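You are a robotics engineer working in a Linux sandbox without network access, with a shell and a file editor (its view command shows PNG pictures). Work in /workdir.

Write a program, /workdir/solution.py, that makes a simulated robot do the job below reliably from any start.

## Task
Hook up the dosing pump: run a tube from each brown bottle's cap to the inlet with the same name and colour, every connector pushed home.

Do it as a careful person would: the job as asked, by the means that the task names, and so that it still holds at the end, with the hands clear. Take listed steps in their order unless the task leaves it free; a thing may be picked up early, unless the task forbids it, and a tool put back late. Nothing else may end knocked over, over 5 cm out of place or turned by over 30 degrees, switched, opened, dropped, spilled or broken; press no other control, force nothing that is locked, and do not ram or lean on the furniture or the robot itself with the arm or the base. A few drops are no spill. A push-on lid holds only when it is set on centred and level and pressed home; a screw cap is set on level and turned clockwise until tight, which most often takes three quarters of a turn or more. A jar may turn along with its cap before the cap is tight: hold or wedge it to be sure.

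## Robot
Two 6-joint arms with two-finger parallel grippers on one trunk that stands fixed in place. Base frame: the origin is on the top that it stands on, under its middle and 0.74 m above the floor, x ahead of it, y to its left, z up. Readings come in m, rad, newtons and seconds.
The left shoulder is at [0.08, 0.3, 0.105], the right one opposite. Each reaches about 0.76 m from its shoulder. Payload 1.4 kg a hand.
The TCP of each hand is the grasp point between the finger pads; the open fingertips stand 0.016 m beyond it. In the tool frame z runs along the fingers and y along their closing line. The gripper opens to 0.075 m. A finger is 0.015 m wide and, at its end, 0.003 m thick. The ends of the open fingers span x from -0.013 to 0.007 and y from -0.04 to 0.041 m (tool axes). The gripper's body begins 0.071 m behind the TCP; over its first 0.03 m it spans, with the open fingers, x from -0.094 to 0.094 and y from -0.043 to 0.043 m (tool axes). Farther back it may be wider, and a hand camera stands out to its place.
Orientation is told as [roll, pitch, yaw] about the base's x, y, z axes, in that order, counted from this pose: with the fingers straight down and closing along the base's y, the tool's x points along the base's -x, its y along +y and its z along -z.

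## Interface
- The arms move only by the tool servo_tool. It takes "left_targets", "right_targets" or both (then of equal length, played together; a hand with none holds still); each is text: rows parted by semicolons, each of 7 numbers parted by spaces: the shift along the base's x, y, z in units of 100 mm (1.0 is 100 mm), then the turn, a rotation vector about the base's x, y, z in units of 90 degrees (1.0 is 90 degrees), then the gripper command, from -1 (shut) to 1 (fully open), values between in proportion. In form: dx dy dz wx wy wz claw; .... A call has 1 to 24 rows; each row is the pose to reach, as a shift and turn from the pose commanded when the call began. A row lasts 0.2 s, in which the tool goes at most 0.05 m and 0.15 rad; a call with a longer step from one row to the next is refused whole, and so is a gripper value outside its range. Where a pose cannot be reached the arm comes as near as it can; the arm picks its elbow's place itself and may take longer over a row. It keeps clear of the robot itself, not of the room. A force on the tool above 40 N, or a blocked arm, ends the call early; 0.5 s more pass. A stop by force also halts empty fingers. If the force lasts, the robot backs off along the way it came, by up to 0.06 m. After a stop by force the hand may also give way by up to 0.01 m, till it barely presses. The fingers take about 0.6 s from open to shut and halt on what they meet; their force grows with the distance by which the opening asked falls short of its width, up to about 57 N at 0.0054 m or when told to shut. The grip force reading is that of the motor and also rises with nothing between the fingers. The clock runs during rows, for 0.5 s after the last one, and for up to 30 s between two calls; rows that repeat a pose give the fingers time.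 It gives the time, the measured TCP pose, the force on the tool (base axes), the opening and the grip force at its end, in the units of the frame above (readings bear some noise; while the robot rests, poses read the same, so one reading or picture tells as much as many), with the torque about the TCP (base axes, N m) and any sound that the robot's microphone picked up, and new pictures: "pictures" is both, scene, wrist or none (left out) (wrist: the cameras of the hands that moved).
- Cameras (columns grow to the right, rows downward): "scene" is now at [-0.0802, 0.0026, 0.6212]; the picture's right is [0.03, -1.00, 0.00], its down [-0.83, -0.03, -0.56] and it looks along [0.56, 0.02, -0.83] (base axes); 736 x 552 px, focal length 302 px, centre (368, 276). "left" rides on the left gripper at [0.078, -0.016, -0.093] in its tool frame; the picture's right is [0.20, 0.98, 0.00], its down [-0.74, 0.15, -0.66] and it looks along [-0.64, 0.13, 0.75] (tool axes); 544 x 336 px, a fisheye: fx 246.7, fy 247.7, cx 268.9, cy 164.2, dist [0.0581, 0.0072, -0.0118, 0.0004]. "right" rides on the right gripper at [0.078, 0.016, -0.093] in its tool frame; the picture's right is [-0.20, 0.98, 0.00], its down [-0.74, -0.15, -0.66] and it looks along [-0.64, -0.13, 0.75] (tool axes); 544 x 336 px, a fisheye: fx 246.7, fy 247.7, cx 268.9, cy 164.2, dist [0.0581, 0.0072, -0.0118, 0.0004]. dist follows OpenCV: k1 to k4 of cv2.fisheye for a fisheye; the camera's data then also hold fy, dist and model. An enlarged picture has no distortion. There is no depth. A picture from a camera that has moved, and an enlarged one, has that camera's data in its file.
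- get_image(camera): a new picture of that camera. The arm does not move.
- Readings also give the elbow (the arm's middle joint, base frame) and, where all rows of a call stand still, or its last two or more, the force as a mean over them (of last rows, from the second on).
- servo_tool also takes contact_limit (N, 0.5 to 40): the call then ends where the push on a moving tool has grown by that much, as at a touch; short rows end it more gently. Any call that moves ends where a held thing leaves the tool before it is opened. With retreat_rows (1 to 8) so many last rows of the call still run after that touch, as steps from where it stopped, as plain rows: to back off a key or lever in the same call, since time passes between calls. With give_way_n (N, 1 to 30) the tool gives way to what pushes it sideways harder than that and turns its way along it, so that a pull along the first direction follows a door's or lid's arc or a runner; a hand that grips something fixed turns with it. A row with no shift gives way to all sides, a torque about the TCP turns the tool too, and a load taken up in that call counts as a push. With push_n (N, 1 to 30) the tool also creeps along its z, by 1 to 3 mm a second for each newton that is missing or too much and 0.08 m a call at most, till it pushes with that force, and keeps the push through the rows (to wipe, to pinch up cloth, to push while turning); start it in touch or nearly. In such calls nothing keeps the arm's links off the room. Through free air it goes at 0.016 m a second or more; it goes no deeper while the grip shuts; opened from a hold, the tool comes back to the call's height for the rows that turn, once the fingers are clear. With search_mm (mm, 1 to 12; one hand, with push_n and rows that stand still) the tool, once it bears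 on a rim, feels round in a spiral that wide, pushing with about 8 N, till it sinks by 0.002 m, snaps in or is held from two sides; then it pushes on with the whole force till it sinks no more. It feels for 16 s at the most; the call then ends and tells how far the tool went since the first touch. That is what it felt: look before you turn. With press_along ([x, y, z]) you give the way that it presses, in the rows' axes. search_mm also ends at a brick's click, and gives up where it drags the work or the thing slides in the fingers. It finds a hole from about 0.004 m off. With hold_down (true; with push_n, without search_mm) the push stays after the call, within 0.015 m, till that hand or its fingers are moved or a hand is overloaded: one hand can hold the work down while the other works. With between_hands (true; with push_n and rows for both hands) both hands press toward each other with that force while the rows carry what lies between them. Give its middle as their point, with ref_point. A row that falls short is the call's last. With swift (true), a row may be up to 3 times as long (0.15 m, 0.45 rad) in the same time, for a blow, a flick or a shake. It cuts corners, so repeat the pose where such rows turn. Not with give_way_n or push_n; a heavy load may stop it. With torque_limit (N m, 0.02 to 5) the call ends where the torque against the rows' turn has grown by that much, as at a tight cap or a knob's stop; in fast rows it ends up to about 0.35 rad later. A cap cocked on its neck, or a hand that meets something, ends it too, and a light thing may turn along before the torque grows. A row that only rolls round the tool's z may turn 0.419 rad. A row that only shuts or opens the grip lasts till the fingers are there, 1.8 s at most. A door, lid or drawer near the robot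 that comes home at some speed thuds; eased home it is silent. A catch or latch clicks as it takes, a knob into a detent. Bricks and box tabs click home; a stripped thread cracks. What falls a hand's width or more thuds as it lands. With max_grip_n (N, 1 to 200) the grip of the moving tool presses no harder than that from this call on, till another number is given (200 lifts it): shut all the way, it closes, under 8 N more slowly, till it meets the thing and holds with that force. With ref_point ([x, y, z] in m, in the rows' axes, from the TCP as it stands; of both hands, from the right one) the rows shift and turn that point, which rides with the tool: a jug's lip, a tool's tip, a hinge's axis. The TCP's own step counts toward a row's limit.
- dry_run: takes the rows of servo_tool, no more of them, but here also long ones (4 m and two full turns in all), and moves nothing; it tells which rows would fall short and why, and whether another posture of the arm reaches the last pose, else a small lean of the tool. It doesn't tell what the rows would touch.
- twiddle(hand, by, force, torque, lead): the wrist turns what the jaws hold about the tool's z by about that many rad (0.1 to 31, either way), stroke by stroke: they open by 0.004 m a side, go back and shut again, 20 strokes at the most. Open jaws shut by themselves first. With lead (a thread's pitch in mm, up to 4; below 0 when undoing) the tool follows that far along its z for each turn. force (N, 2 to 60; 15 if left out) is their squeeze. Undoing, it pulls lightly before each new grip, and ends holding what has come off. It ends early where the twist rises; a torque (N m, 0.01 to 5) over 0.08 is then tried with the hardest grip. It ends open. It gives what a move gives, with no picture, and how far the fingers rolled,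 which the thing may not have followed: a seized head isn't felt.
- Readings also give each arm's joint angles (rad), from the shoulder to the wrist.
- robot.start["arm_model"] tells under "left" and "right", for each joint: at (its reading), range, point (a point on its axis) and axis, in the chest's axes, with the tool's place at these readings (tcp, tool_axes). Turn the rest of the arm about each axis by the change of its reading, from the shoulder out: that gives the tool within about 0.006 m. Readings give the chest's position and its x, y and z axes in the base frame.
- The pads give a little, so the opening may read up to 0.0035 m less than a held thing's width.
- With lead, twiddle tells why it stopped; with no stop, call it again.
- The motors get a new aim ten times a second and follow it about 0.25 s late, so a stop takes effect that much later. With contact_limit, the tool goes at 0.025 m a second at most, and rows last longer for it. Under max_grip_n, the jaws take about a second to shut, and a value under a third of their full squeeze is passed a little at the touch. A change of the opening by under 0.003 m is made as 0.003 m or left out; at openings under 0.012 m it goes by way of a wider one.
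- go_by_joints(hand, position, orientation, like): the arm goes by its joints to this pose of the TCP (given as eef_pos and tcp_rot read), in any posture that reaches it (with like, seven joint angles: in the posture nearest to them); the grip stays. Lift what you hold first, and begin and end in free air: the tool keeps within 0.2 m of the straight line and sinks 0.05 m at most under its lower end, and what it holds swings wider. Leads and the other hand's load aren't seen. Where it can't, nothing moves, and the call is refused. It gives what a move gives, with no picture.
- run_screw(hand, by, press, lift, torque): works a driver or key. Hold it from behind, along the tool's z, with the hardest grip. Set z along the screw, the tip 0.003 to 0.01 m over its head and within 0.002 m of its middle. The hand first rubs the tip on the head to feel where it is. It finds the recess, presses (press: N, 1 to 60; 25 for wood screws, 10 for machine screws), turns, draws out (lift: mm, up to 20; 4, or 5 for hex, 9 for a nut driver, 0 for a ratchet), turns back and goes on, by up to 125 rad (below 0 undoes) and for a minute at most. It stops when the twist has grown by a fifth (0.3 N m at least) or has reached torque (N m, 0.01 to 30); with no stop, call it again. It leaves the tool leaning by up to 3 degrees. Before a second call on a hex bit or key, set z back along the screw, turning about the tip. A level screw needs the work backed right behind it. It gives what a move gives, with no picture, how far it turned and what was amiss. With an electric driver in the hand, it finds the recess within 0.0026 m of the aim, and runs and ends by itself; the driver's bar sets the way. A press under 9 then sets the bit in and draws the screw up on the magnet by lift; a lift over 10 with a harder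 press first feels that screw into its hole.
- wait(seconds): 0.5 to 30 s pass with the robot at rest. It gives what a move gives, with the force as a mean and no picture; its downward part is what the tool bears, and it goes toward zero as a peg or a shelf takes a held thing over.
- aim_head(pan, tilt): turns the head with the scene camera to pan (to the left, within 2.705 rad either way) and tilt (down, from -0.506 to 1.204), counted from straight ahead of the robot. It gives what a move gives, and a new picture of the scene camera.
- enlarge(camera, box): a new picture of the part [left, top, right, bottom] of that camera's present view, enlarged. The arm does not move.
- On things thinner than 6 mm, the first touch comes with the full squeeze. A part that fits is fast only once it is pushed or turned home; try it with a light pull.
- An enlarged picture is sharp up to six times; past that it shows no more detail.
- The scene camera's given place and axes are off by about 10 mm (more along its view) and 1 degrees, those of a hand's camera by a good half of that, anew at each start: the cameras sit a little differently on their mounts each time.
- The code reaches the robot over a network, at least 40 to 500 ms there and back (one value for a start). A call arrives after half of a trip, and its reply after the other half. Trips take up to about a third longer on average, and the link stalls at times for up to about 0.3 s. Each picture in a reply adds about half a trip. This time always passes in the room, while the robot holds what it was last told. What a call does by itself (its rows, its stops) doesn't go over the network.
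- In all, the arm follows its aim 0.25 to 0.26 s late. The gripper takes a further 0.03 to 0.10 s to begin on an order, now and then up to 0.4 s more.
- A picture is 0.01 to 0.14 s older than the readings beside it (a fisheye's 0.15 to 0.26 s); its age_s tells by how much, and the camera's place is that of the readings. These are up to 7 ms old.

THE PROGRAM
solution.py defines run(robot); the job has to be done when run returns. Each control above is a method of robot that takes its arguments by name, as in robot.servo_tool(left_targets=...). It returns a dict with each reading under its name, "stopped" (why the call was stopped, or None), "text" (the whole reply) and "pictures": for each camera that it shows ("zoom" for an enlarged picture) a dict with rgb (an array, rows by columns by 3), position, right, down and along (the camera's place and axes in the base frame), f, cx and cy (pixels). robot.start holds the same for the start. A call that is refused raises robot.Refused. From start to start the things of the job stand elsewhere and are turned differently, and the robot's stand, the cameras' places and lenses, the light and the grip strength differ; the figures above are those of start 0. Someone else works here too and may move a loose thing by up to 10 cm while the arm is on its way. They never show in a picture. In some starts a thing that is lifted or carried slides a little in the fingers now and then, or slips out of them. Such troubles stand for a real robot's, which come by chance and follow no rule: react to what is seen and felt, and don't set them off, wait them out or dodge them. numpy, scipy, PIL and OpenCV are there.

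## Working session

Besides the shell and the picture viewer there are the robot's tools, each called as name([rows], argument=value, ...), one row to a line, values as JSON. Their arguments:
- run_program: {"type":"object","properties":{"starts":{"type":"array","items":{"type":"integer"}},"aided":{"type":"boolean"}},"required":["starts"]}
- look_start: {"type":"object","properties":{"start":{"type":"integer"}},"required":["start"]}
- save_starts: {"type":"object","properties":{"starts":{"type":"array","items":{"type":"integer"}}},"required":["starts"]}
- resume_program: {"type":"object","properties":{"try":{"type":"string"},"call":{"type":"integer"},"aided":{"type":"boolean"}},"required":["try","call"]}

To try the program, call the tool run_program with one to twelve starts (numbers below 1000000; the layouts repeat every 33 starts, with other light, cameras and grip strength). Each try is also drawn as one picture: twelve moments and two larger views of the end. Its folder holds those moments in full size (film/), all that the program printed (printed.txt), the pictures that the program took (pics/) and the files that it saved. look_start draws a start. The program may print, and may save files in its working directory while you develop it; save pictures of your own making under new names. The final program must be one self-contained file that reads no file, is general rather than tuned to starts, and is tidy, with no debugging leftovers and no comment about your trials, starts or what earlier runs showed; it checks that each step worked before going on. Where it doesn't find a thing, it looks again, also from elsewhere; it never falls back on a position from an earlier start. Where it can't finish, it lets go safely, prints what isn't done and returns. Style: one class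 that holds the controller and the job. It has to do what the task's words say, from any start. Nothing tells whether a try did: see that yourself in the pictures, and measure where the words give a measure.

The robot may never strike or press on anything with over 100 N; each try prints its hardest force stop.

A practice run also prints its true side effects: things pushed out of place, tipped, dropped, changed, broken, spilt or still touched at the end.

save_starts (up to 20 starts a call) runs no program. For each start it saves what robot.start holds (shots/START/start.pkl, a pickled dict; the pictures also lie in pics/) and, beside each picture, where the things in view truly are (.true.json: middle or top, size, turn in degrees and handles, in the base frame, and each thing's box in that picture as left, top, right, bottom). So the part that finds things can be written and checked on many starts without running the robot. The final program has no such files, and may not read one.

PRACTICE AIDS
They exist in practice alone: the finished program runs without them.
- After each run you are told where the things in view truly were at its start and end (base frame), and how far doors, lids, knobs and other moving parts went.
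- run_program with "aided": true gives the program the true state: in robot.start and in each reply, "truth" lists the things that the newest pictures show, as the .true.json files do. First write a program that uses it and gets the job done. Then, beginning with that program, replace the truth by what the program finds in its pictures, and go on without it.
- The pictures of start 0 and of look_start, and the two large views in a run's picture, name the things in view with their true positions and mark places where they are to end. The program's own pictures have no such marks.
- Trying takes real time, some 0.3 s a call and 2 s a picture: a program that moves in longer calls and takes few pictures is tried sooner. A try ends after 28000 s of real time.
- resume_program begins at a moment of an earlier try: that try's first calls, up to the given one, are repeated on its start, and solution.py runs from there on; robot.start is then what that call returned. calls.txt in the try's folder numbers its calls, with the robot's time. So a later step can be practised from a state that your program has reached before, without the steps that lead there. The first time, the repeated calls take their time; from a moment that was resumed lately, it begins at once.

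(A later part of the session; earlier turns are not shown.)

run_program(starts=[0,1,4,5,7,12], aided=true)

```text
start 0: the program ran to its end; ended at 1219 s after 830 calls; force stops 0; side effects: none; picture: runs/047_start0/film.png
truly, at the start (base frame, m): feed tube middle [0.398, 0.099, 0.003]; tube connector middle [0.41, -0.148, 0.006], turned 3.0 degrees; tube connector middle [0.387, 0.345, 0.006], turned -177.0 degrees; feed tube middle [0.255, -0.028, 0.004]; tube connector middle [0.269, -0.275, 0.006], turned 2.0 degrees; tube connector middle [0.227, 0.217, 0.006], turned -170.0 degrees; feed tube middle [0.317, 0.08, 0.003]; tube connector middle [0.321, -0.167, 0.006], turned 1.0 degrees; tube connector middle [0.312, 0.327, 0.006], turned -179.0 degrees; feed tube middle [0.251, 0.049, 0.003]; tube connector middle [0.232, -0.197, 0.006], turned -5.0 degrees; tube connector middle [0.271, 0.295, 0.006], turned 176.0 degrees; catch bottle middle [0.3, -0.383, 0.046], turned 90.0 degrees; catch bottle middle [0.3, -0.467, 0.046], turned 90.0 degrees; marine feed bottle middle [0.175, 0.295, 0.055], turned 90.0 degrees; black divider middle [0.395, 0.525, 0.03], turned 90.0 degrees
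truly, at the end (base frame, m): feed tube middle [0.336, 0.062, 0.003]; tube connector middle [0.33, -0.156, 0.006], turned -20.0 degrees; tube connector middle [0.227, 0.261, 0.006], turned -151.0 degrees; feed tube middle [0.289, -0.055, 0.105]; tube connector middle [0.175, -0.115, 0.113], turned -80.0 degrees; tube connector middle [0.249, -0.015, 0.086], turned -16.0 degrees; feed tube middle [0.28, -0.053, 0.134]; tube connector middle [0.175, -0.195, 0.113], turned -68.0 degrees; tube connector middle [0.236, 0.084, 0.089], turned -63.0 degrees; feed tube middle [0.27, 0.115, 0.187]; tube connector middle [0.242, 0.034, 0.087], turned -81.0 degrees; tube connector middle [0.175, 0.215, 0.113], turned -67.0 degrees; scent card middle [0.275, 0.525, 0.033], turned 90.0 degrees; yellow divider middle [0.305, 0.525, 0.03], turned 90.0 degrees; yellow divider middle [0.335, 0.525, 0.03], turned 90.0 degrees; black divider middle [0.365, 0.525, 0.03], turned 90.0 degrees
the right hand has lost its connector
the hands do not hold the same tube
the connector is not where it was seen
the connector is not where it was seen
the connector is not where it was seen
giving up: a tube could not be hooked up
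not done: 1 of the four tubes are not hooked up

start 1: the program ran to its end; ended at 1146 s after 864 calls; force stops 0; side effects: none; picture: runs/047_start1/film.png
truly, at the start (base frame, m): feed tube middle [0.395, 0.08, 0.003]; tube connector middle [0.391, -0.167, 0.006], turned -1.0 degrees; tube connector middle [0.401, 0.327, 0.006], turned 179.0 degrees; feed tube middle [0.34, 0.017, 0.004]; tube connector middle [0.344, -0.229, 0.006], turned -1.0 degrees; tube connector middle [0.305, 0.26, 0.006], turned -165.0 degrees; feed tube middle [0.337, 0.082, 0.003]; tube connector middle [0.305, -0.163, 0.006], turned -7.0 degrees; tube connector middle [0.373, 0.325, 0.006], turned 169.0 degrees; feed tube middle [0.272, -0.016, 0.003]; tube connector middle [0.293, -0.262, 0.006], turned 5.0 degrees; tube connector middle [0.25, 0.23, 0.006], turned -175.0 degrees; catch bottle middle [0.3, -0.383, 0.046], turned 90.0 degrees; catch bottle middle [0.3, -0.467, 0.046], turned 90.0 degrees; marine feed bottle middle [0.175, 0.295, 0.055], turned 90.0 degrees; violet feed bottle middle [0.175, 0.215, 0.055], turned 90.0 degrees
truly, at the end (base frame, m): feed tube middle [0.249, 0.193, 0.139]; tube connector middle [0.153, 0.124, 0.086], turned -59.0 degrees; tube connector middle [0.175, 0.296, 0.113], turned -156.0 degrees; feed tube middle [0.23, -0.074, 0.152]; tube connector middle [0.175, -0.195, 0.113], turned -60.0 degrees; tube connector middle [0.16, 0.074, 0.088], turned -68.0 degrees; feed tube middle [0.244, -0.072, 0.103]; tube connector middle [0.175, -0.115, 0.113], turned -70.0 degrees; tube connector middle [0.175, -0.024, 0.086], turned -46.0 degrees; feed tube middle [0.225, 0.098, 0.193]; tube connector middle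 [0.167, 0.025, 0.086], turned -123.0 degrees; tube connector middle [0.175, 0.215, 0.113], turned -86.0 degrees; scent card middle [0.275, 0.525, 0.033], turned 90.0 degrees; yellow divider middle [0.305, 0.525, 0.03], turned 90.0 degrees; yellow divider middle [0.335, 0.525, 0.03], turned 90.0 degrees; black divider middle [0.365, 0.525, 0.03], turned 90.0 degrees
the right hand has lost its connector
the left hand has lost its connector
all tubes are hooked up

start 4: the program ran to its end; ended at 1209 s after 700 calls; force stops 0; side effects: none; picture: runs/047_start4/film.png
truly, at the start (base frame, m): feed tube middle [0.398, 0.08, 0.003]; tube connector middle [0.378, -0.166, 0.006], turned -5.0 degrees; tube connector middle [0.417, 0.326, 0.006], turned 176.0 degrees; feed tube middle [0.293, -0.065, 0.005]; tube connector middle [0.223, -0.297, 0.006], turned -11.0 degrees; tube connector middle [0.436, 0.126, 0.006], turned 123.0 degrees; feed tube middle [0.325, 0.087, 0.003]; tube connector middle [0.313, -0.16, 0.006], turned -3.0 degrees; tube connector middle [0.336, 0.334, 0.006], turned 177.0 degrees; feed tube middle [0.265, -0.014, 0.003]; tube connector middle [0.291, -0.256, 0.006], turned -4.0 degrees; tube connector middle [0.243, 0.229, 0.006], turned 177.0 degrees; catch bottle middle [0.3, -0.383, 0.046], turned 90.0 degrees; catch bottle middle [0.3, -0.467, 0.046], turned 90.0 degrees; marine feed bottle middle [0.175, 0.295, 0.055], turned 90.0 degrees; black divider middle [0.395, 0.525, 0.03], turned 90.0 degrees
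truly, at the end (base frame, m): feed tube middle [0.215, -0.075, 0.182]; tube connector middle [0.176, -0.195, 0.113], turned -38.0 degrees; tube connector middle [0.139, 0.07, 0.089], turned -69.0 degrees; feed tube middle [0.129, 0.112, 0.181]; tube connector middle [0.175, 0.215, 0.113], turned 146.0 degrees; tube connector middle [0.135, 0.021, 0.088], turned 59.0 degrees; feed tube middle [0.449, -0.607, -0.088]; tube connector middle [0.311, -0.605, 0.022], turned 127.0 degrees; tube connector middle [0.488, -0.617, -0.313], turned -155.0 degrees; feed tube middle [0.237, -0.053, 0.124]; tube connector middle [0.175, -0.116, 0.113], turned -78.0 degrees; tube connector middle [0.133, -0.028, 0.086], turned -69.0 degrees; scent card middle [0.275, 0.525, 0.033], turned 90.0 degrees; yellow divider middle [0.305, 0.525, 0.03], turned 90.0 degrees; yellow divider middle [0.335, 0.525, 0.03], turned 90.0 degrees; black divider middle [0.365, 0.525, 0.03], turned 90.0 degrees
the left hand has lost its connector
the hands do not hold the same tube
the hands do not hold the same tube
the left hand has lost its connector
the left hand has lost its connector
the right hand has lost its connector
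the left hand has lost its connector
giving up: no free tube is within reach
not done: 1 of the four tubes are not hooked up

start 5: the program ran to its end; ended at 1712 s after 1073 calls; force stops 0; side effects: none; picture: runs/047_start5/film.png
truly, at the start (base frame, m): feed tube middle [0.448, 0.019, 0.003]; tube connector middle [0.436, -0.228, 0.006], turned -3.0 degrees; tube connector middle [0.46, 0.266, 0.006], turned 177.0 degrees; feed tube middle [0.392, 0.038, 0.003]; tube connector middle [0.393, -0.209, 0.006], turned 0.0 degrees; tube connector middle [0.393, 0.285, 0.006], turned -180.0 degrees; feed tube middle [0.372, 0.09, 0.003]; tube connector middle [0.353, -0.156, 0.006], turned -4.0 degrees; tube connector middle [0.389, 0.337, 0.006], turned 174.0 degrees; feed tube middle [0.317, 0.097, 0.003]; tube connector middle [0.31, -0.15, 0.006], turned -2.0 degrees; tube connector middle [0.324, 0.344, 0.006], turned 178.0 degrees; catch bottle middle [0.35, -0.383, 0.046], turned 90.0 degrees; marine feed bottle middle [0.225, 0.295, 0.055], turned 90.0 degrees; catch bottle middle [0.35, -0.467, 0.046], turned 90.0 degrees; violet feed bottle middle [0.225, 0.215, 0.055], turned 90.0 degrees
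truly, at the end (base frame, m): feed tube middle [0.291, -0.055, 0.088]; tube connector middle [0.225, -0.195, 0.113], turned -98.0 degrees; tube connector middle [0.229, 0.073, 0.086], turned -32.0 degrees; feed tube middle [0.29, 0.133, 0.083]; tube connector middle [0.228, 0.023, 0.086], turned -88.0 degrees; tube connector middle [0.226, 0.215, 0.113], turned -41.0 degrees; feed tube middle [0.282, -0.111, 0.086]; tube connector middle [0.225, -0.115, 0.113], turned -69.0 degrees; tube connector middle [0.226, -0.027, 0.087], turned -128.0 degrees; feed tube middle [0.375, -0.041, 0.007]; tube connector middle [0.426, -0.257, 0.007], turned -25.0 degrees; tube connector middle [0.327, 0.177, 0.009], turned -99.0 degrees; citrus feed bottle middle [0.225, -0.195, 0.055], turned 90.0 degrees; amber feed bottle middle [0.225, -0.115, 0.055], turned 90.0 degrees; scent card middle [0.325, 0.525, 0.033], turned 90.0 degrees; yellow divider middle [0.355, 0.525, 0.03], turned 90.0 degrees
the hands do not hold the same tube
the connector is not where it was seen
the connector is not where it was seen
the right hand did not get hold of one barrel
the connector is not where it was seen
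the left hand did not get hold of one barrel
the connector is not where it was seen
stopped early

start 7: the program ran to its end; ended at 1339 s after 843 calls; force stops 0; side effects: feed tube a on the floor; feed tube b on the floor; picture: runs/047_start7/film.png
truly, at the start (base frame, m): feed tube middle [0.396, 0.099, 0.003]; tube connector middle [0.376, -0.147, 0.006], turned -5.0 degrees; tube connector middle [0.417, 0.345, 0.006], turned 175.0 degrees; feed tube middle [0.278, -0.046, 0.004]; tube connector middle [0.234, -0.287, 0.006], turned -2.0 degrees; tube connector middle [0.334, 0.193, 0.006], turned 168.0 degrees; feed tube middle [0.348, -0.001, 0.003]; tube connector middle [0.33, -0.248, 0.006], turned -4.0 degrees; tube connector middle [0.365, 0.245, 0.006], turned 176.0 degrees; feed tube middle [0.299, 0.078, 0.003]; tube connector middle [0.286, -0.168, 0.006], turned -4.0 degrees; tube connector middle [0.322, 0.322, 0.006], turned 169.0 degrees; catch bottle middle [0.3, -0.383, 0.046], turned 90.0 degrees; catch bottle middle [0.3, -0.467, 0.046], turned 90.0 degrees; marine feed bottle middle [0.175, 0.295, 0.055], turned 90.0 degrees; black divider middle [0.395, 0.525, 0.03], turned 90.0 degrees
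truly, at the end (base frame, m): feed tube middle [0.355, 0.06, 0.003]; tube connector middle [0.319, -0.181, 0.007], turned -13.0 degrees; tube connector middle [0.316, 0.294, 0.006], turned -156.0 degrees; feed tube middle [0.618, 0.697, -0.729]; tube connector middle [0.782, 0.654, -0.73], turned 152.0 degrees; feed tube middle [0.261, 0.105, 0.113]; tube connector middle [0.194, 0.024, 0.086], turned -89.0 degrees; tube connector middle [0.175, 0.214, 0.113], turned -86.0 degrees; feed tube middle [0.251, -0.081, 0.088]; tube connector middle [0.175, -0.115, 0.113], turned -70.0 degrees; tube connector middle [0.194, -0.026, 0.086], turned -57.0 degrees; scent card middle [0.275, 0.525, 0.033], turned 90.0 degrees; yellow divider middle [0.305, 0.525, 0.03], turned 90.0 degrees; yellow divider middle [0.335, 0.525, 0.03], turned 90.0 degrees; black divider middle [0.365, 0.525, 0.03], turned 90.0 degrees; divider rack middle [0.335, 0.525, 0.011], turned 90.0 degrees
the right hand has lost its connector
the right hand has lost its connector
the connector is not where it was seen
the left hand has lost its connector
the right hand has lost its connector
giving up: a tube could not be hooked up
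not done: 2 of the four tubes are not hooked up

start 12: the program ran to its end; ended at 545 s after 419 calls; force stops 0; side effects: none; picture: runs/047_start12/film.png
truly, at the start (base frame, m): feed tube middle [0.393, -0.063, 0.003]; tube connector middle [0.414, -0.309, 0.006], turned 5.0 degrees; tube connector middle [0.373, 0.183, 0.006], turned -175.0 degrees; feed tube middle [0.337, -0.008, 0.004]; tube connector middle [0.345, -0.255, 0.006], turned 0.0 degrees; tube connector middle [0.333, 0.238, 0.006], turned -177.0 degrees; feed tube middle [0.342, 0.087, 0.003]; tube connector middle [0.313, -0.158, 0.006], turned -5.0 degrees; tube connector middle [0.378, 0.331, 0.006], turned 174.0 degrees; feed tube middle [0.285, -0.024, 0.003]; tube connector middle [0.31, -0.27, 0.006], turned 6.0 degrees; tube connector middle [0.258, 0.222, 0.006], turned -174.0 degrees; catch bottle middle [0.3, -0.383, 0.046], turned 90.0 degrees; catch bottle middle [0.3, -0.467, 0.046], turned 90.0 degrees; marine feed bottle middle [0.175, 0.295, 0.055], turned 90.0 degrees; violet feed bottle middle [0.175, 0.215, 0.055], turned 90.0 degrees
truly, at the end (base frame, m): feed tube middle [0.393, -0.063, 0.003]; tube connector middle [0.414, -0.309, 0.006], turned 5.0 degrees; tube connector middle [0.373, 0.183, 0.006], turned -175.0 degrees; feed tube middle [0.336, -0.007, 0.004]; tube connector middle [0.345, -0.253, 0.006], turned 2.0 degrees; tube connector middle [0.344, 0.24, 0.006], turned 176.0 degrees; feed tube middle [0.339, 0.088, 0.003]; tube connector middle [0.314, -0.157, 0.006], turned -6.0 degrees; tube connector middle [0.378, 0.331, 0.006], turned 170.0 degrees; feed tube middle [0.326, 0.033, 0.005]; tube connector middle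 [0.367, -0.196, 0.006], turned -39.0 degrees; tube connector middle [0.33, 0.272, 0.006], turned -159.0 degrees; scent card middle [0.275, 0.525, 0.033], turned 90.0 degrees; yellow divider middle [0.305, 0.525, 0.03], turned 90.0 degrees; yellow divider middle [0.335, 0.525, 0.03], turned 90.0 degrees; catch bottle middle [0.3, -0.467, 0.046], turned 90.0 degrees
the left hand did not get hold of one barrel
giving up: a tube could not be hooked up
not done: 4 of the four tubes are not hooked up
```

```bash
cd /workdir; python3 sm.py 047
```

```text
047_start0 t=1219 Pr lay Pl Sl 17° Sr 23° [l inlet az180 17° push OK]144 [r cap az170 23° push OK]181 Pl lay lay Pr Sr 28° Sr STOP(the held thing lef)@262 "the right hand has lost its connector"@262 Pr NOSHARE@286 "the hands do not hold the same tube"@286 PUTr@286 lay Pr Sr 17° Sl 1° [r inlet az160 17° push OK]383 [l cap az180 1° push OK]417 Pl Pr Sl 10° Sr 23° Sr 16° [l inlet az180 10° push OK]533 [r cap az180 19° push OK]571 Pl "the connector is not where it was seen"@579 MISS@579 Pl "the connector is not where it was seen"@584 MISS@584 Pr "the connector is not where it was seen"@589 MISS@589 Pr Pl Sr 31° Sr 24° Sl 0° [r inlet az180 24° BLIND@688 [r inlet az190 INSPECT?@695 BLIND@696 [r inlet az190 INSPECT?@703 BLIND@704 [r inlet az190 INSPECT?@711 BLIND@712 [r inlet az190 INSPECT?@719 BLIND@720 [r inlet az190 INSPECT?@727 BLIND@728 [r inlet az190 INSPECT?@735 BLIND@736 [r inlet az190 INSPECT?@743 BLIND@744 [r inlet az190 INSPECT?@751 BLIND@752 [r inlet az190 INSPECT?@759 BLIND@760 [r inlet az190 INSPECT?@767 BLIND@768 [r inlet az190 INSPECT?@775 BLIND@776 [r inlet az190 INSPECT?@783 BLIND@784 [r inlet az190 INSPECT?@791 BLIND@792 [r inlet az190 INSPECT?@799 BLIND@800 [r inlet az190 INSPECT?@807 BLIND@808 [r inlet az190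 INSPECT?@815 BLIND@816 "giving up: a tube could not be hooked up"@818 PUTl@818 short@820 PUTr@823 "not done: 1 of the four tubes are not hooked up"@830

047_start1 t=1146 Pr STOP(the held thing lef)@52 "the right hand has lost its connector"@52 Pr lay Pl Sl 17° Sr 20° [l inlet az200 17° push push OK]188 [r cap az180 20° push OK]228 Pl lay lay Pr Sr 27° Sr 22° Sl 12° [r inlet az170 22° push OK]371 [l cap az160 12° push OK]410 Pl Pr Sl 12° Sr 21° Sr 16° [l inlet az180 12° push F@551 push push push OK]596 [r cap az190 16° push OK]636 Pr Pl Sr 25° Sr 21° Sl 9° STOP(the held thing lef)@735 [r inlet az190 21° push OK]766 "the left hand has lost its connector"@769 Pl~ Sl 17° Sl 11° [l cap az180 11° push OK]860 "all tubes are hooked up"@864

047_start12 t=545 Pr lay Pl "the left hand did not get hold of one barrel"@80 MISS@83 lay Pl Sl 23° Sr 16° [l inlet az200 24° BLIND@148 [l inlet az200 24° BLIND@166 [l inlet az200 24° BLIND@177 [l inlet az200 23° BLIND@188 [l inlet az200 23° BLIND@202 [l inlet az200 23° BLIND@216 [l inlet az200 23° BLIND@230 [l inlet az200 23° BLIND@244 [l inlet az200 24° BLIND@255 [l inlet az200 23° BLIND@266 [l inlet az200 24° BLIND@277 [l inlet az200 23° BLIND@291 [l inlet az200 23° BLIND@305 [l inlet az200 23° BLIND@319 [l inlet az200 23° BLIND@334 [l inlet az200 24° BLIND@350 [l inlet az200 24° BLIND@368 [l inlet az200 24° BLIND@387 [l inlet az200 23° BLIND@404 "giving up: a tube could not be hooked up"@406 PUTl@406 F@408 PUTr@412 "not done: 4 of the four tubes are not hooked up"@419

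047_start4 t=1208 BLIND@12 BLIND@29 Pr Pl Sl STOP(the held thing lef)@79 "the left hand has lost its connector"@81 Pl NOSHARE@102 "the hands do not hold the same tube"@102 PUTl@102 lay Pl STOP(the held thing lef)@134 NOSHARE@136 "the hands do not hold the same tube"@136 PUTl@136 "the left hand has lost its connector"@136 lay Pl Sl STOP(the held thing lef)@170 "the left hand has lost its connector"@172 lay Pl Sl 12° Sr 20° [l inlet az180 13° push OK]265 [r cap az170 20° push OK]302 Pr Pl Sr 77° Sr 36° Sr STOP(the held thing lef)@387 "the right hand has lost its connector"@387 F@390 STOP(the held thing lef)@391 "the left hand has lost its connector"@391 Pr heard:thud@395 lay Pl Sr 28° Sr 23° Sl 2° [r inlet az170 23° push OK]515 [l cap az170 3° push OK]556 Pr Pl Sl 14° Sr 7° [l inlet az180 14° push OK]654 F@659 [r cap az210 7° push OK]694 "giving up: no free tube is within reach"@700 "not done: 1 of the four tubes are not hooked up"@700

047_start5 t=1712 Pl lay lay lay lay lay lay PUTl@101 Pr Pl Sl 45° Sl 37° Sl 24° Sr 9° [l inlet az200 28° Sl INSPECT?@240 PUTl@240 short@242 Pl Sl 7° [l inlet az180 7° push push push push FAIL]@396 [l inlet az180 7° push BLIND@441 FAIL]@441 [l inlet az180 7° push push OK]500 [r cap az180 10° push OK]532 Pr Pl NOSHARE@573 "the hands do not hold the same tube"@573 PUTl@573 lay Pl Sr 20° Sl 24° Sl 18° [r inlet az160 20° push OK]693 [l cap az210 18° push OK]729 Pl lay Pr "the connector is not where it was seen"@758 MISS@758 lay Pr "the connector is not where it was seen"@771 MISS@771 lay lay Pr "the right hand did not get hold of one barrel"@803 MISS@806 PUTl@806 Pl lay lay lay lay Pr Sl 15° Sr 20° [l inlet az220 INSPECT?@918 push OK]952 [r cap az150 21° push OK]988 Pr lay Pl "the connector is not where it was seen"@1019 MISS@1019 lay Pl "the left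 hand did not get hold of one barrel"@1045 MISS@1048 lay lay Pl "the connector is not where it was seen"@1067 MISS@1067 PUTr@1067

047_start7 t=1339 Pl Pr Sl 22° Sr 7° [l inlet az190 22° push OK]127 [r cap az180 8° push push OK]191 Pr Pl Sr 15° Sl 10° [r inlet az160 15° push OK]301 [l cap az160 10° push push OK]360 Pl lay lay lay lay lay lay PUTl@427 Pl Pr Sl 21° Sr STOP(the held thing lef)@496 "the right hand has lost its connector"@496 Pr Sr STOP(the held thing lef)@524 "the right hand has lost its connector"@524 lay lay Pr "the connector is not where it was seen"@547 MISS@547 lay lay lay PUTl@573 Pl lay lay Pr Sl 24° Sr 18° "the left hand has lost its connector"@652 STOP(the held thing lef)@653 heard:thud,@653 "the right hand has lost its connector"@654 Pr Pl heard:thud,@672 Sl 34° Sl 27° Sl 21° Sr 13° [l inlet az210 21° BLIND@777 [l inlet az210 21° BLIND@795 [l inlet az210 21° BLIND@812 [l inlet az210 21° BLIND@828 "giving up: a tube could not be hooked up"@830 PUTl@830 PUTr@836 "not done: 2 of the four tubes are not hooked up"@843
```

```bash
cd /workdir && wc -l src/*.py && cat src/0_head.py src/1_math.py src/2_move.py
```

```text
   78 src/0_head.py
   77 src/1_math.py
  154 src/2_move.py
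  215 src/3_see.py
   60 src/4_see2.py
  120 src/5_survey.py
  164 src/6_pick.py
  171 src/7_plug.py
  116 src/8_job.py
 1155 total
"""Hooks up the dosing pump: one tube from each bottle's cap to the inlet of the same colour.

Each hand takes one end of a tube, swings the connector round in its fingers against a bottle rack
until the spigot points along the fingers, and pushes it into its socket until it snaps.
"""
import re

import cv2
import numpy as np
from scipy import ndimage
from scipy.optimize import least_squares, linear_sum_assignment
from scipy.spatial import ConvexHull
from scipy.spatial.transform import Rotation

HANDS = ("left", "right")
SIDE = {"left": 1, "right": -1}
OTHER = {"left": "right", "right": "left"}
AHEAD, LEFT, UP = np.eye(3)
FLAT = np.array([1.0, 1.0, 0.0])
TCP = np.zeros(3)
FINGERS_DOWN = np.diag([-1.0, 1.0, -1.0])

# The arm: base yaw, shoulder, elbow, wrist pitch, wrist swing, roll.
SHOULDER = (0.02, 0.105)
UPPER_ARM, FOREARM, FOREARM_BEND, WRIST = 0.2641, 0.2522, 0.2402, 0.074
TCP_OFFSET = np.array([0.044, 0.0, 0.1663])
JOINT_LOW = np.array([-2.583, -1.536, 0.035, -1.536, -1.536, -2.059])
JOINT_HIGH = np.array([2.583, 2.059, 3.054, 1.536, 1.536, 2.059])
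JOINT_MARGIN = 0.05
JOINT_STIFFNESS = np.array([78.0, 78.0, 75.0, 9.0, 9.0, 5.0])

# The hand in its tool frame; its shape as balls (x, y, z, radius), for a finger with y from its pad.
FULL_OPENING = 0.075
FINGER_APEX = np.array([-0.005, 0.0, 0.016])
FINGER_CORNER = np.array([0.007, 0.0, 0.016])
FINGER_BALLS = np.array([(-0.003, 0.0, 0.012, 0.004), (0.004, 0.003, 0.0, 0.004), (0.002, 0.005, -0.015, 0.006),
                         (0.0, 0.008, -0.032, 0.008), (-0.002, 0.013, -0.05, 0.011), (-0.016, 0.003, 0.0, 0.004),
                         (-0.03, 0.005, -0.016, 0.006), (-0.046, 0.008, -0.035, 0.008),
                         (-0.066, 0.011, -0.052, 0.01), (-0.084, 0.013, -0.06, 0.011)])
BODY_BALLS = np.array([(x, y, -0.076, 0.013) for x in (-0.082, -0.056, -0.03, -0.003) for y in (-0.031, 0.031)]
                      + [(-0.044, 0.0, z, 0.031) for z in (-0.1, -0.13, -0.16)] + [(-0.082, 0.0, -0.097, 0.014)])
CAMERA_BALLS = np.array([(0.086, 0.018, -0.103, 0.019)] + [(x, 0.14 * x + 0.006, -0.112, 0.009)
                                                           for x in (0.0, 0.02, 0.04, 0.06)])

# A connector as (place along its axis, radius): spigot, barrel with taper, sleeve.
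CONNECTOR = (((0.018, 0.00143), (0.017, 0.00193), (0.009, 0.00193)),
             ((0.009, 0.00594), (-0.008, 0.00594), (-0.011, 0.0032)),
             ((-0.011, 0.0032), (-0.018, 0.0028)))
SPIGOT_TIP, BARREL_FACE, BARREL_RADIUS = 0.018, 0.009, 0.006
TUBE_SPAN = 0.494
HOLE_RADIUS = 0.0024
SOCKET_HEIGHT = {"cap": 0.104, "inlet": 0.078}
RACK_HALF_DEPTH = 0.043

# The angle between the fingers and the spigot when a connector is taken from the table.
PICK_ANGLE = np.radians(62)


class PumpHookup:
    """The controller of both arms and the job that they do."""

    def __init__(self, robot):
        self.robot = robot
        self.now = robot.start
        self.sounds = ""
        self.opening = dict.fromkeys(HANDS, FULL_OPENING)
        self.held = dict.fromkeys(HANDS)
        self.lens = {hand: np.zeros(3) for hand in HANDS}
        self.bias = {hand: np.zeros(3) for hand in HANDS}
        self.mount = {hand: self.in_tool_frame(self.camera_of(robot.start["pictures"][hand]), *self.pose(hand))
                      for hand in HANDS}
        self.head = None
        self.sockets, self.pairs, self.obstacles = [], [], []
        self.lying, self.spare, self.misses = [], [], []
        self.lane, self.last_held = {}, {}
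        self.row = 0.0
        self.middle = 0.0

    # ---------------------------------------------------------------- geometry

    @staticmethod
    def unit(v):
        return np.asarray(v, float) / np.linalg.norm(v)

    @staticmethod
    def turn(vector):
        return Rotation.from_rotvec(vector).as_matrix()

    @staticmethod
    def turn_of(R):
        return Rotation.from_matrix(R).as_rotvec()

    @staticmethod
    def heading(angle):
        return np.array([np.cos(angle), np.sin(angle), 0.0])

    @staticmethod
    def grip_axes(axis, camera_side, angle):
        """Tool axes that hold a spigot along `axis`, at `angle` from the fingers."""
        z = np.cos(angle) * axis - np.sin(angle) * camera_side
        x = np.sin(angle) * axis + np.cos(angle) * camera_side
        return np.c_[x, np.cross(z, x), z]

    @staticmethod
    def arm_base(hand):
        return np.array([0.06, 0.3 * SIDE[hand], 0.0])

    def joints_for(self, hand, p, R):
        """Closed-form inverse kinematics; NaN where the pose is out of reach."""
        w = p - R @ TCP_OFFSET - self.arm_base(hand)
        yaw = np.arctan2(w[1], w[0])
        out, left = self.heading(yaw), self.heading(yaw + np.pi / 2)
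        x, z = R[:, 0], R[:, 2]
        pitch = np.arctan2(-z[2], z @ out)
        under = -np.sin(pitch) * out - np.cos(pitch) * UP
        roll = np.arctan2(x @ np.cross(z, under), x @ under)
        a = w @ out - WRIST * np.cos(pitch) - SHOULDER[0]
        b = w[2] + WRIST * np.sin(pitch) - SHOULDER[1]
        d = np.hypot(a, b)
        if not abs(UPPER_ARM - FOREARM) < d < UPPER_ARM + FOREARM:
            return np.full(6, np.nan)
        shoulder = np.arctan2(a, b) - np.arccos((UPPER_ARM**2 + d * d - FOREARM**2) / (2 * UPPER_ARM * d))
        elbow = np.pi + FOREARM_BEND - np.arccos((UPPER_ARM**2 + FOREARM**2 - d * d) / (2 * UPPER_ARM * FOREARM))
        wrist = (pitch - shoulder - elbow + 1.5 * np.pi) % (2 * np.pi) - np.pi
        return np.array([yaw, shoulder, elbow, wrist, np.arcsin(np.clip(z @ left, -1, 1)), roll])

    def chain(self, hand, q):
        """The TCP's pose and each joint's place and axis."""
        out, left = self.heading(q[0]), self.heading(q[0] + np.pi / 2)
        pitches = np.cumsum([q[1] - np.pi / 2, q[2] - FOREARM_BEND, q[3] + FOREARM_BEND, np.pi / 2])
        upper, fore, link, under = (np.cos(a) * out - np.sin(a) * UP for a in pitches)
        base = self.arm_base(hand)
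        shoulder = base + SHOULDER[0] * out + SHOULDER[1] * UP
        elbow = shoulder + UPPER_ARM * upper
        pitch_joint = elbow + FOREARM * fore
        wrist = pitch_joint + WRIST * link
        z = np.cos(q[4]) * link + np.sin(q[4]) * left
        x = np.cos(q[5]) * under + np.sin(q[5]) * np.cross(z, under)
        R = np.c_[x, np.cross(z, x), z]
        places = np.array([base, shoulder, elbow, pitch_joint, wrist, wrist])
        return wrist + R @ TCP_OFFSET, R, places, np.array([UP, left, left, left, -under, z])

    def jacobian(self, hand, q, point):
        """Motion of a point that is given in the tool frame, per joint."""
        p, R, places, axes = self.chain(hand, q)
        return np.vstack([np.cross(axes, p + R @ point - places).T, axes.T])

    def yielding(self, hand, q, point, force):
        """How far the soft joints must be led for that point to press with this force."""
        return self.jacobian(hand, q, point)[:3].T @ force / JOINT_STIFFNESS

    @staticmethod
    def joint_room(q):
        return -1.0 if np.isnan(q).any() else min((q - JOINT_LOW).min(), (JOINT_HIGH - q).min())

    # ---------------------------------------------------------------- moving

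    def call(self, control, **arguments):
        reply = getattr(self.robot, control)(**arguments)
        if "left_eef_pos" in reply:
            self.now = reply
        self.sounds += " ".join(line for line in reply["text"].splitlines() if line.startswith("heard"))
        return reply

    def pose(self, hand):
        R = Rotation.from_euler("xyz", self.now[hand + "_tcp_rot"]).as_matrix() @ FINGERS_DOWN
        return np.array(self.now[hand + "_eef_pos"]), R

    def where(self, hand, point=TCP):
        p, R = self.pose(hand)
        return p + R @ point

    def joints(self, hand):
        return self.joints_for(hand, *self.pose(hand))

    def force(self, hand):
        return np.array(self.now[hand + "_wrist_force"])

    def rows(self, hand, track):
        """The poses of a track as rows, counted from its first pose."""
        p0, R0 = track[0]
        claw = 2 * self.opening[hand] / FULL_OPENING - 1
        rows = (np.r_[(p - p0) * 10, self.turn_of(R @ R0.T) / (np.pi / 2), claw] for p, R in track[1:])
        return ";".join(" ".join(f"{x:.5f}" for x in row) for row in rows)

    def play(self, paths, pace=1.0, rest=0, **options):
        """Runs through joint waypoints; each path begins where its arm's command stands. Tells why it stopped."""
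        tracks = {hand: [self.chain(hand, path[0])[:2]] for hand, path in paths.items()}
        for leg in range(max(map(len, paths.values())) - 1):
            ends = {hand: (path[min(leg, len(path) - 1)], path[min(leg + 1, len(path) - 1)])
                    for hand, path in paths.items()}
            count = 1
            for hand, (a, b) in ends.items():
                for q in np.linspace(a, b, 5):
                    speed = self.jacobian(hand, q, TCP) @ (b - a) / pace
                    count = max(count, np.linalg.norm(speed[:3]) / 0.04, np.linalg.norm(speed[3:]) / 0.12)
            for hand, (a, b) in ends.items():
                tracks[hand] += [self.chain(hand, q)[:2] for q in np.linspace(a, b, int(np.ceil(count)) + 1)[1:]]
        for track in tracks.values():
            track += track[-1:] * rest
        for first in range(0, min(map(len, tracks.values())) - 1, 24):
            rows = {hand + "_targets": self.rows(hand, track[first:first + 25]) for hand, track in tracks.items()}
            stopped = self.call("servo_tool", **rows, **options)["stopped"]
            if stopped:
                return stopped
        return None

    def go(self, goals, **options):
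        """Takes each hand from where it is through its joint waypoints."""
        return self.play({hand: [self.joints(hand), *path] for hand, path in goals.items()}, **options)

    def reach(self, hand, place, R, point=TCP):
        """Joints that bring a point of the tool to a place, with the hand leaning outward as far as it must."""
        across = self.unit(np.cross(place - self.arm_base(hand), UP))
        for lean in np.arange(0, 1.9, 0.02):
            leaned = self.turn(lean * across) @ R
            q = self.joints_for(hand, place - leaned @ point, leaned)
            if q[3] < JOINT_HIGH[3] - JOINT_MARGIN:
                return np.clip(q, JOINT_LOW + JOINT_MARGIN, JOINT_HIGH - JOINT_MARGIN)
        raise RuntimeError(f"the {hand} hand cannot reach {place.round(2)}")

    def upright(self, hand, place, camera_side=None):
        """Joints for the fingers down at a place, with the camera toward the arm's base or as given."""
        if camera_side is None:
            camera_side = self.unit((self.arm_base(hand) - place) * FLAT)
        return self.reach(hand, place, self.grip_axes(-UP, camera_side, 0.0))

    def shift(self, hand, step, **options):
        p, R = self.pose(hand)
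        return self.go({hand: [self.reach(hand, p + step * part, R) for part in (0.5, 1.0)]}, **options)

    def settle(self, hand, place, R, point=TCP, tolerance=0.001):
        """Goes to a pose and makes up for what the soft joints leave out; the height matters less."""
        for _ in range(8):
            stopped = self.go({hand: [self.reach(hand, place, R, point)]}, pace=0.5, rest=1)
            if stopped or np.linalg.norm((self.where(hand, point) - place) * [1, 1, 0.3]) < tolerance:
                break

    def bear_down(self, hand, place, R, point):
        """Lowers a point of the tool toward a place till it bears lightly on something; tells whether it does."""
        for _ in range(5):
            if not self.go({hand: [self.reach(hand, place, R, point)]}, pace=0.08, contact_limit=3):
                break
            height = self.where(hand, point)[2]
            self.shift(hand, -0.002 * UP, rest=1)
            if height - self.where(hand, point)[2] < 0.001:
                return True
        return False

    def grip(self, hand, opening, **options):
        self.opening[hand] = opening
        self.go({hand: []}, rest=3, **options)

    def holds(self, hand):
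        """Whether the fingers still have a barrel between them."""
        if self.held[hand]:
            self.last_held[hand] = self.where(hand)
        if self.held[hand] and not 0.008 < self.now[hand + "_width"] < 0.0128:
            self.say(f"the {hand} hand has lost its connector")
            self.held[hand] = None
        return self.held[hand] is not None

    def rise(self, hands):
        """Takes these hands straight up to where they can travel."""
        low = {hand: self.pose(hand) for hand in hands if self.where(hand)[2] < 0.09}
        if low:
            self.go({hand: [self.reach(hand, p + UP * (0.1 - p[2]) * part, R) for part in (0.3, 1.0)]
                     for hand, (p, R) in low.items()})

    def park(self, hands):
        """Swings these hands out to the sides, clear of the work and of the head's view."""
        self.rise(hands)
        goals = {hand: [np.array([0.9 * SIDE[hand], -0.1, 1.5, 1.0, 0.0, 0.0])] for hand in hands}
        if any(np.abs(goals[hand][0] - self.joints(hand)).max() > 0.1 for hand in hands):
            self.go(goals)

    def standby(self, hand, beside):
        """Joints for waiting near the work at this y, with the side where the tube leaves the fingers toward it."""
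        place = np.array([self.row + 0.19, beside + 0.235 * SIDE[hand], 0.12]) + self.bias[hand]
        return self.upright(hand, place, self.heading(1.6 * SIDE[hand]))

    def make_room(self, hand, y):
        """Gets the other hand out of the way of this one's work at this y."""
        other = OTHER[hand]
        self.rise(HANDS)
        if not self.held[other]:
            self.park([other])
        elif (y - self.where(other)[1]) * SIDE[hand] < 0.22:
            self.go({other: [self.standby(other, y)]}, pace=0.7)

    def clearance(self, hand, p, R, opening):
        """The least distance between the hand and what stands on the bench."""
        finger = FINGER_BALLS + [0, opening / 2, 0, 0]
        balls = np.vstack([finger, finger * [1, -1, 1, 1], BODY_BALLS, CAMERA_BALLS * [1, -SIDE[hand], 1, 1]])
        return (self.distance_to_obstacles(p + balls[:, :3] @ R.T) - balls[:, 3]).min()

    def distance_to_obstacles(self, points):
        distances = []
        for middle, along, half, radius, top in self.obstacles:
            local = np.abs((points - middle) @ np.c_[along, np.cross(UP, along)]) - half
            aside = np.linalg.norm(np.maximum(local, 0), axis=1) + np.minimum(local.max(1), 0) - radius
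            gaps = np.c_[aside, points[:, 2] - top]
            distances.append(np.linalg.norm(np.maximum(gaps, 0), axis=1) + np.minimum(gaps.max(1), 0))
        return np.min(distances, 0)

    @staticmethod
    def say(message):
        print(message)
```

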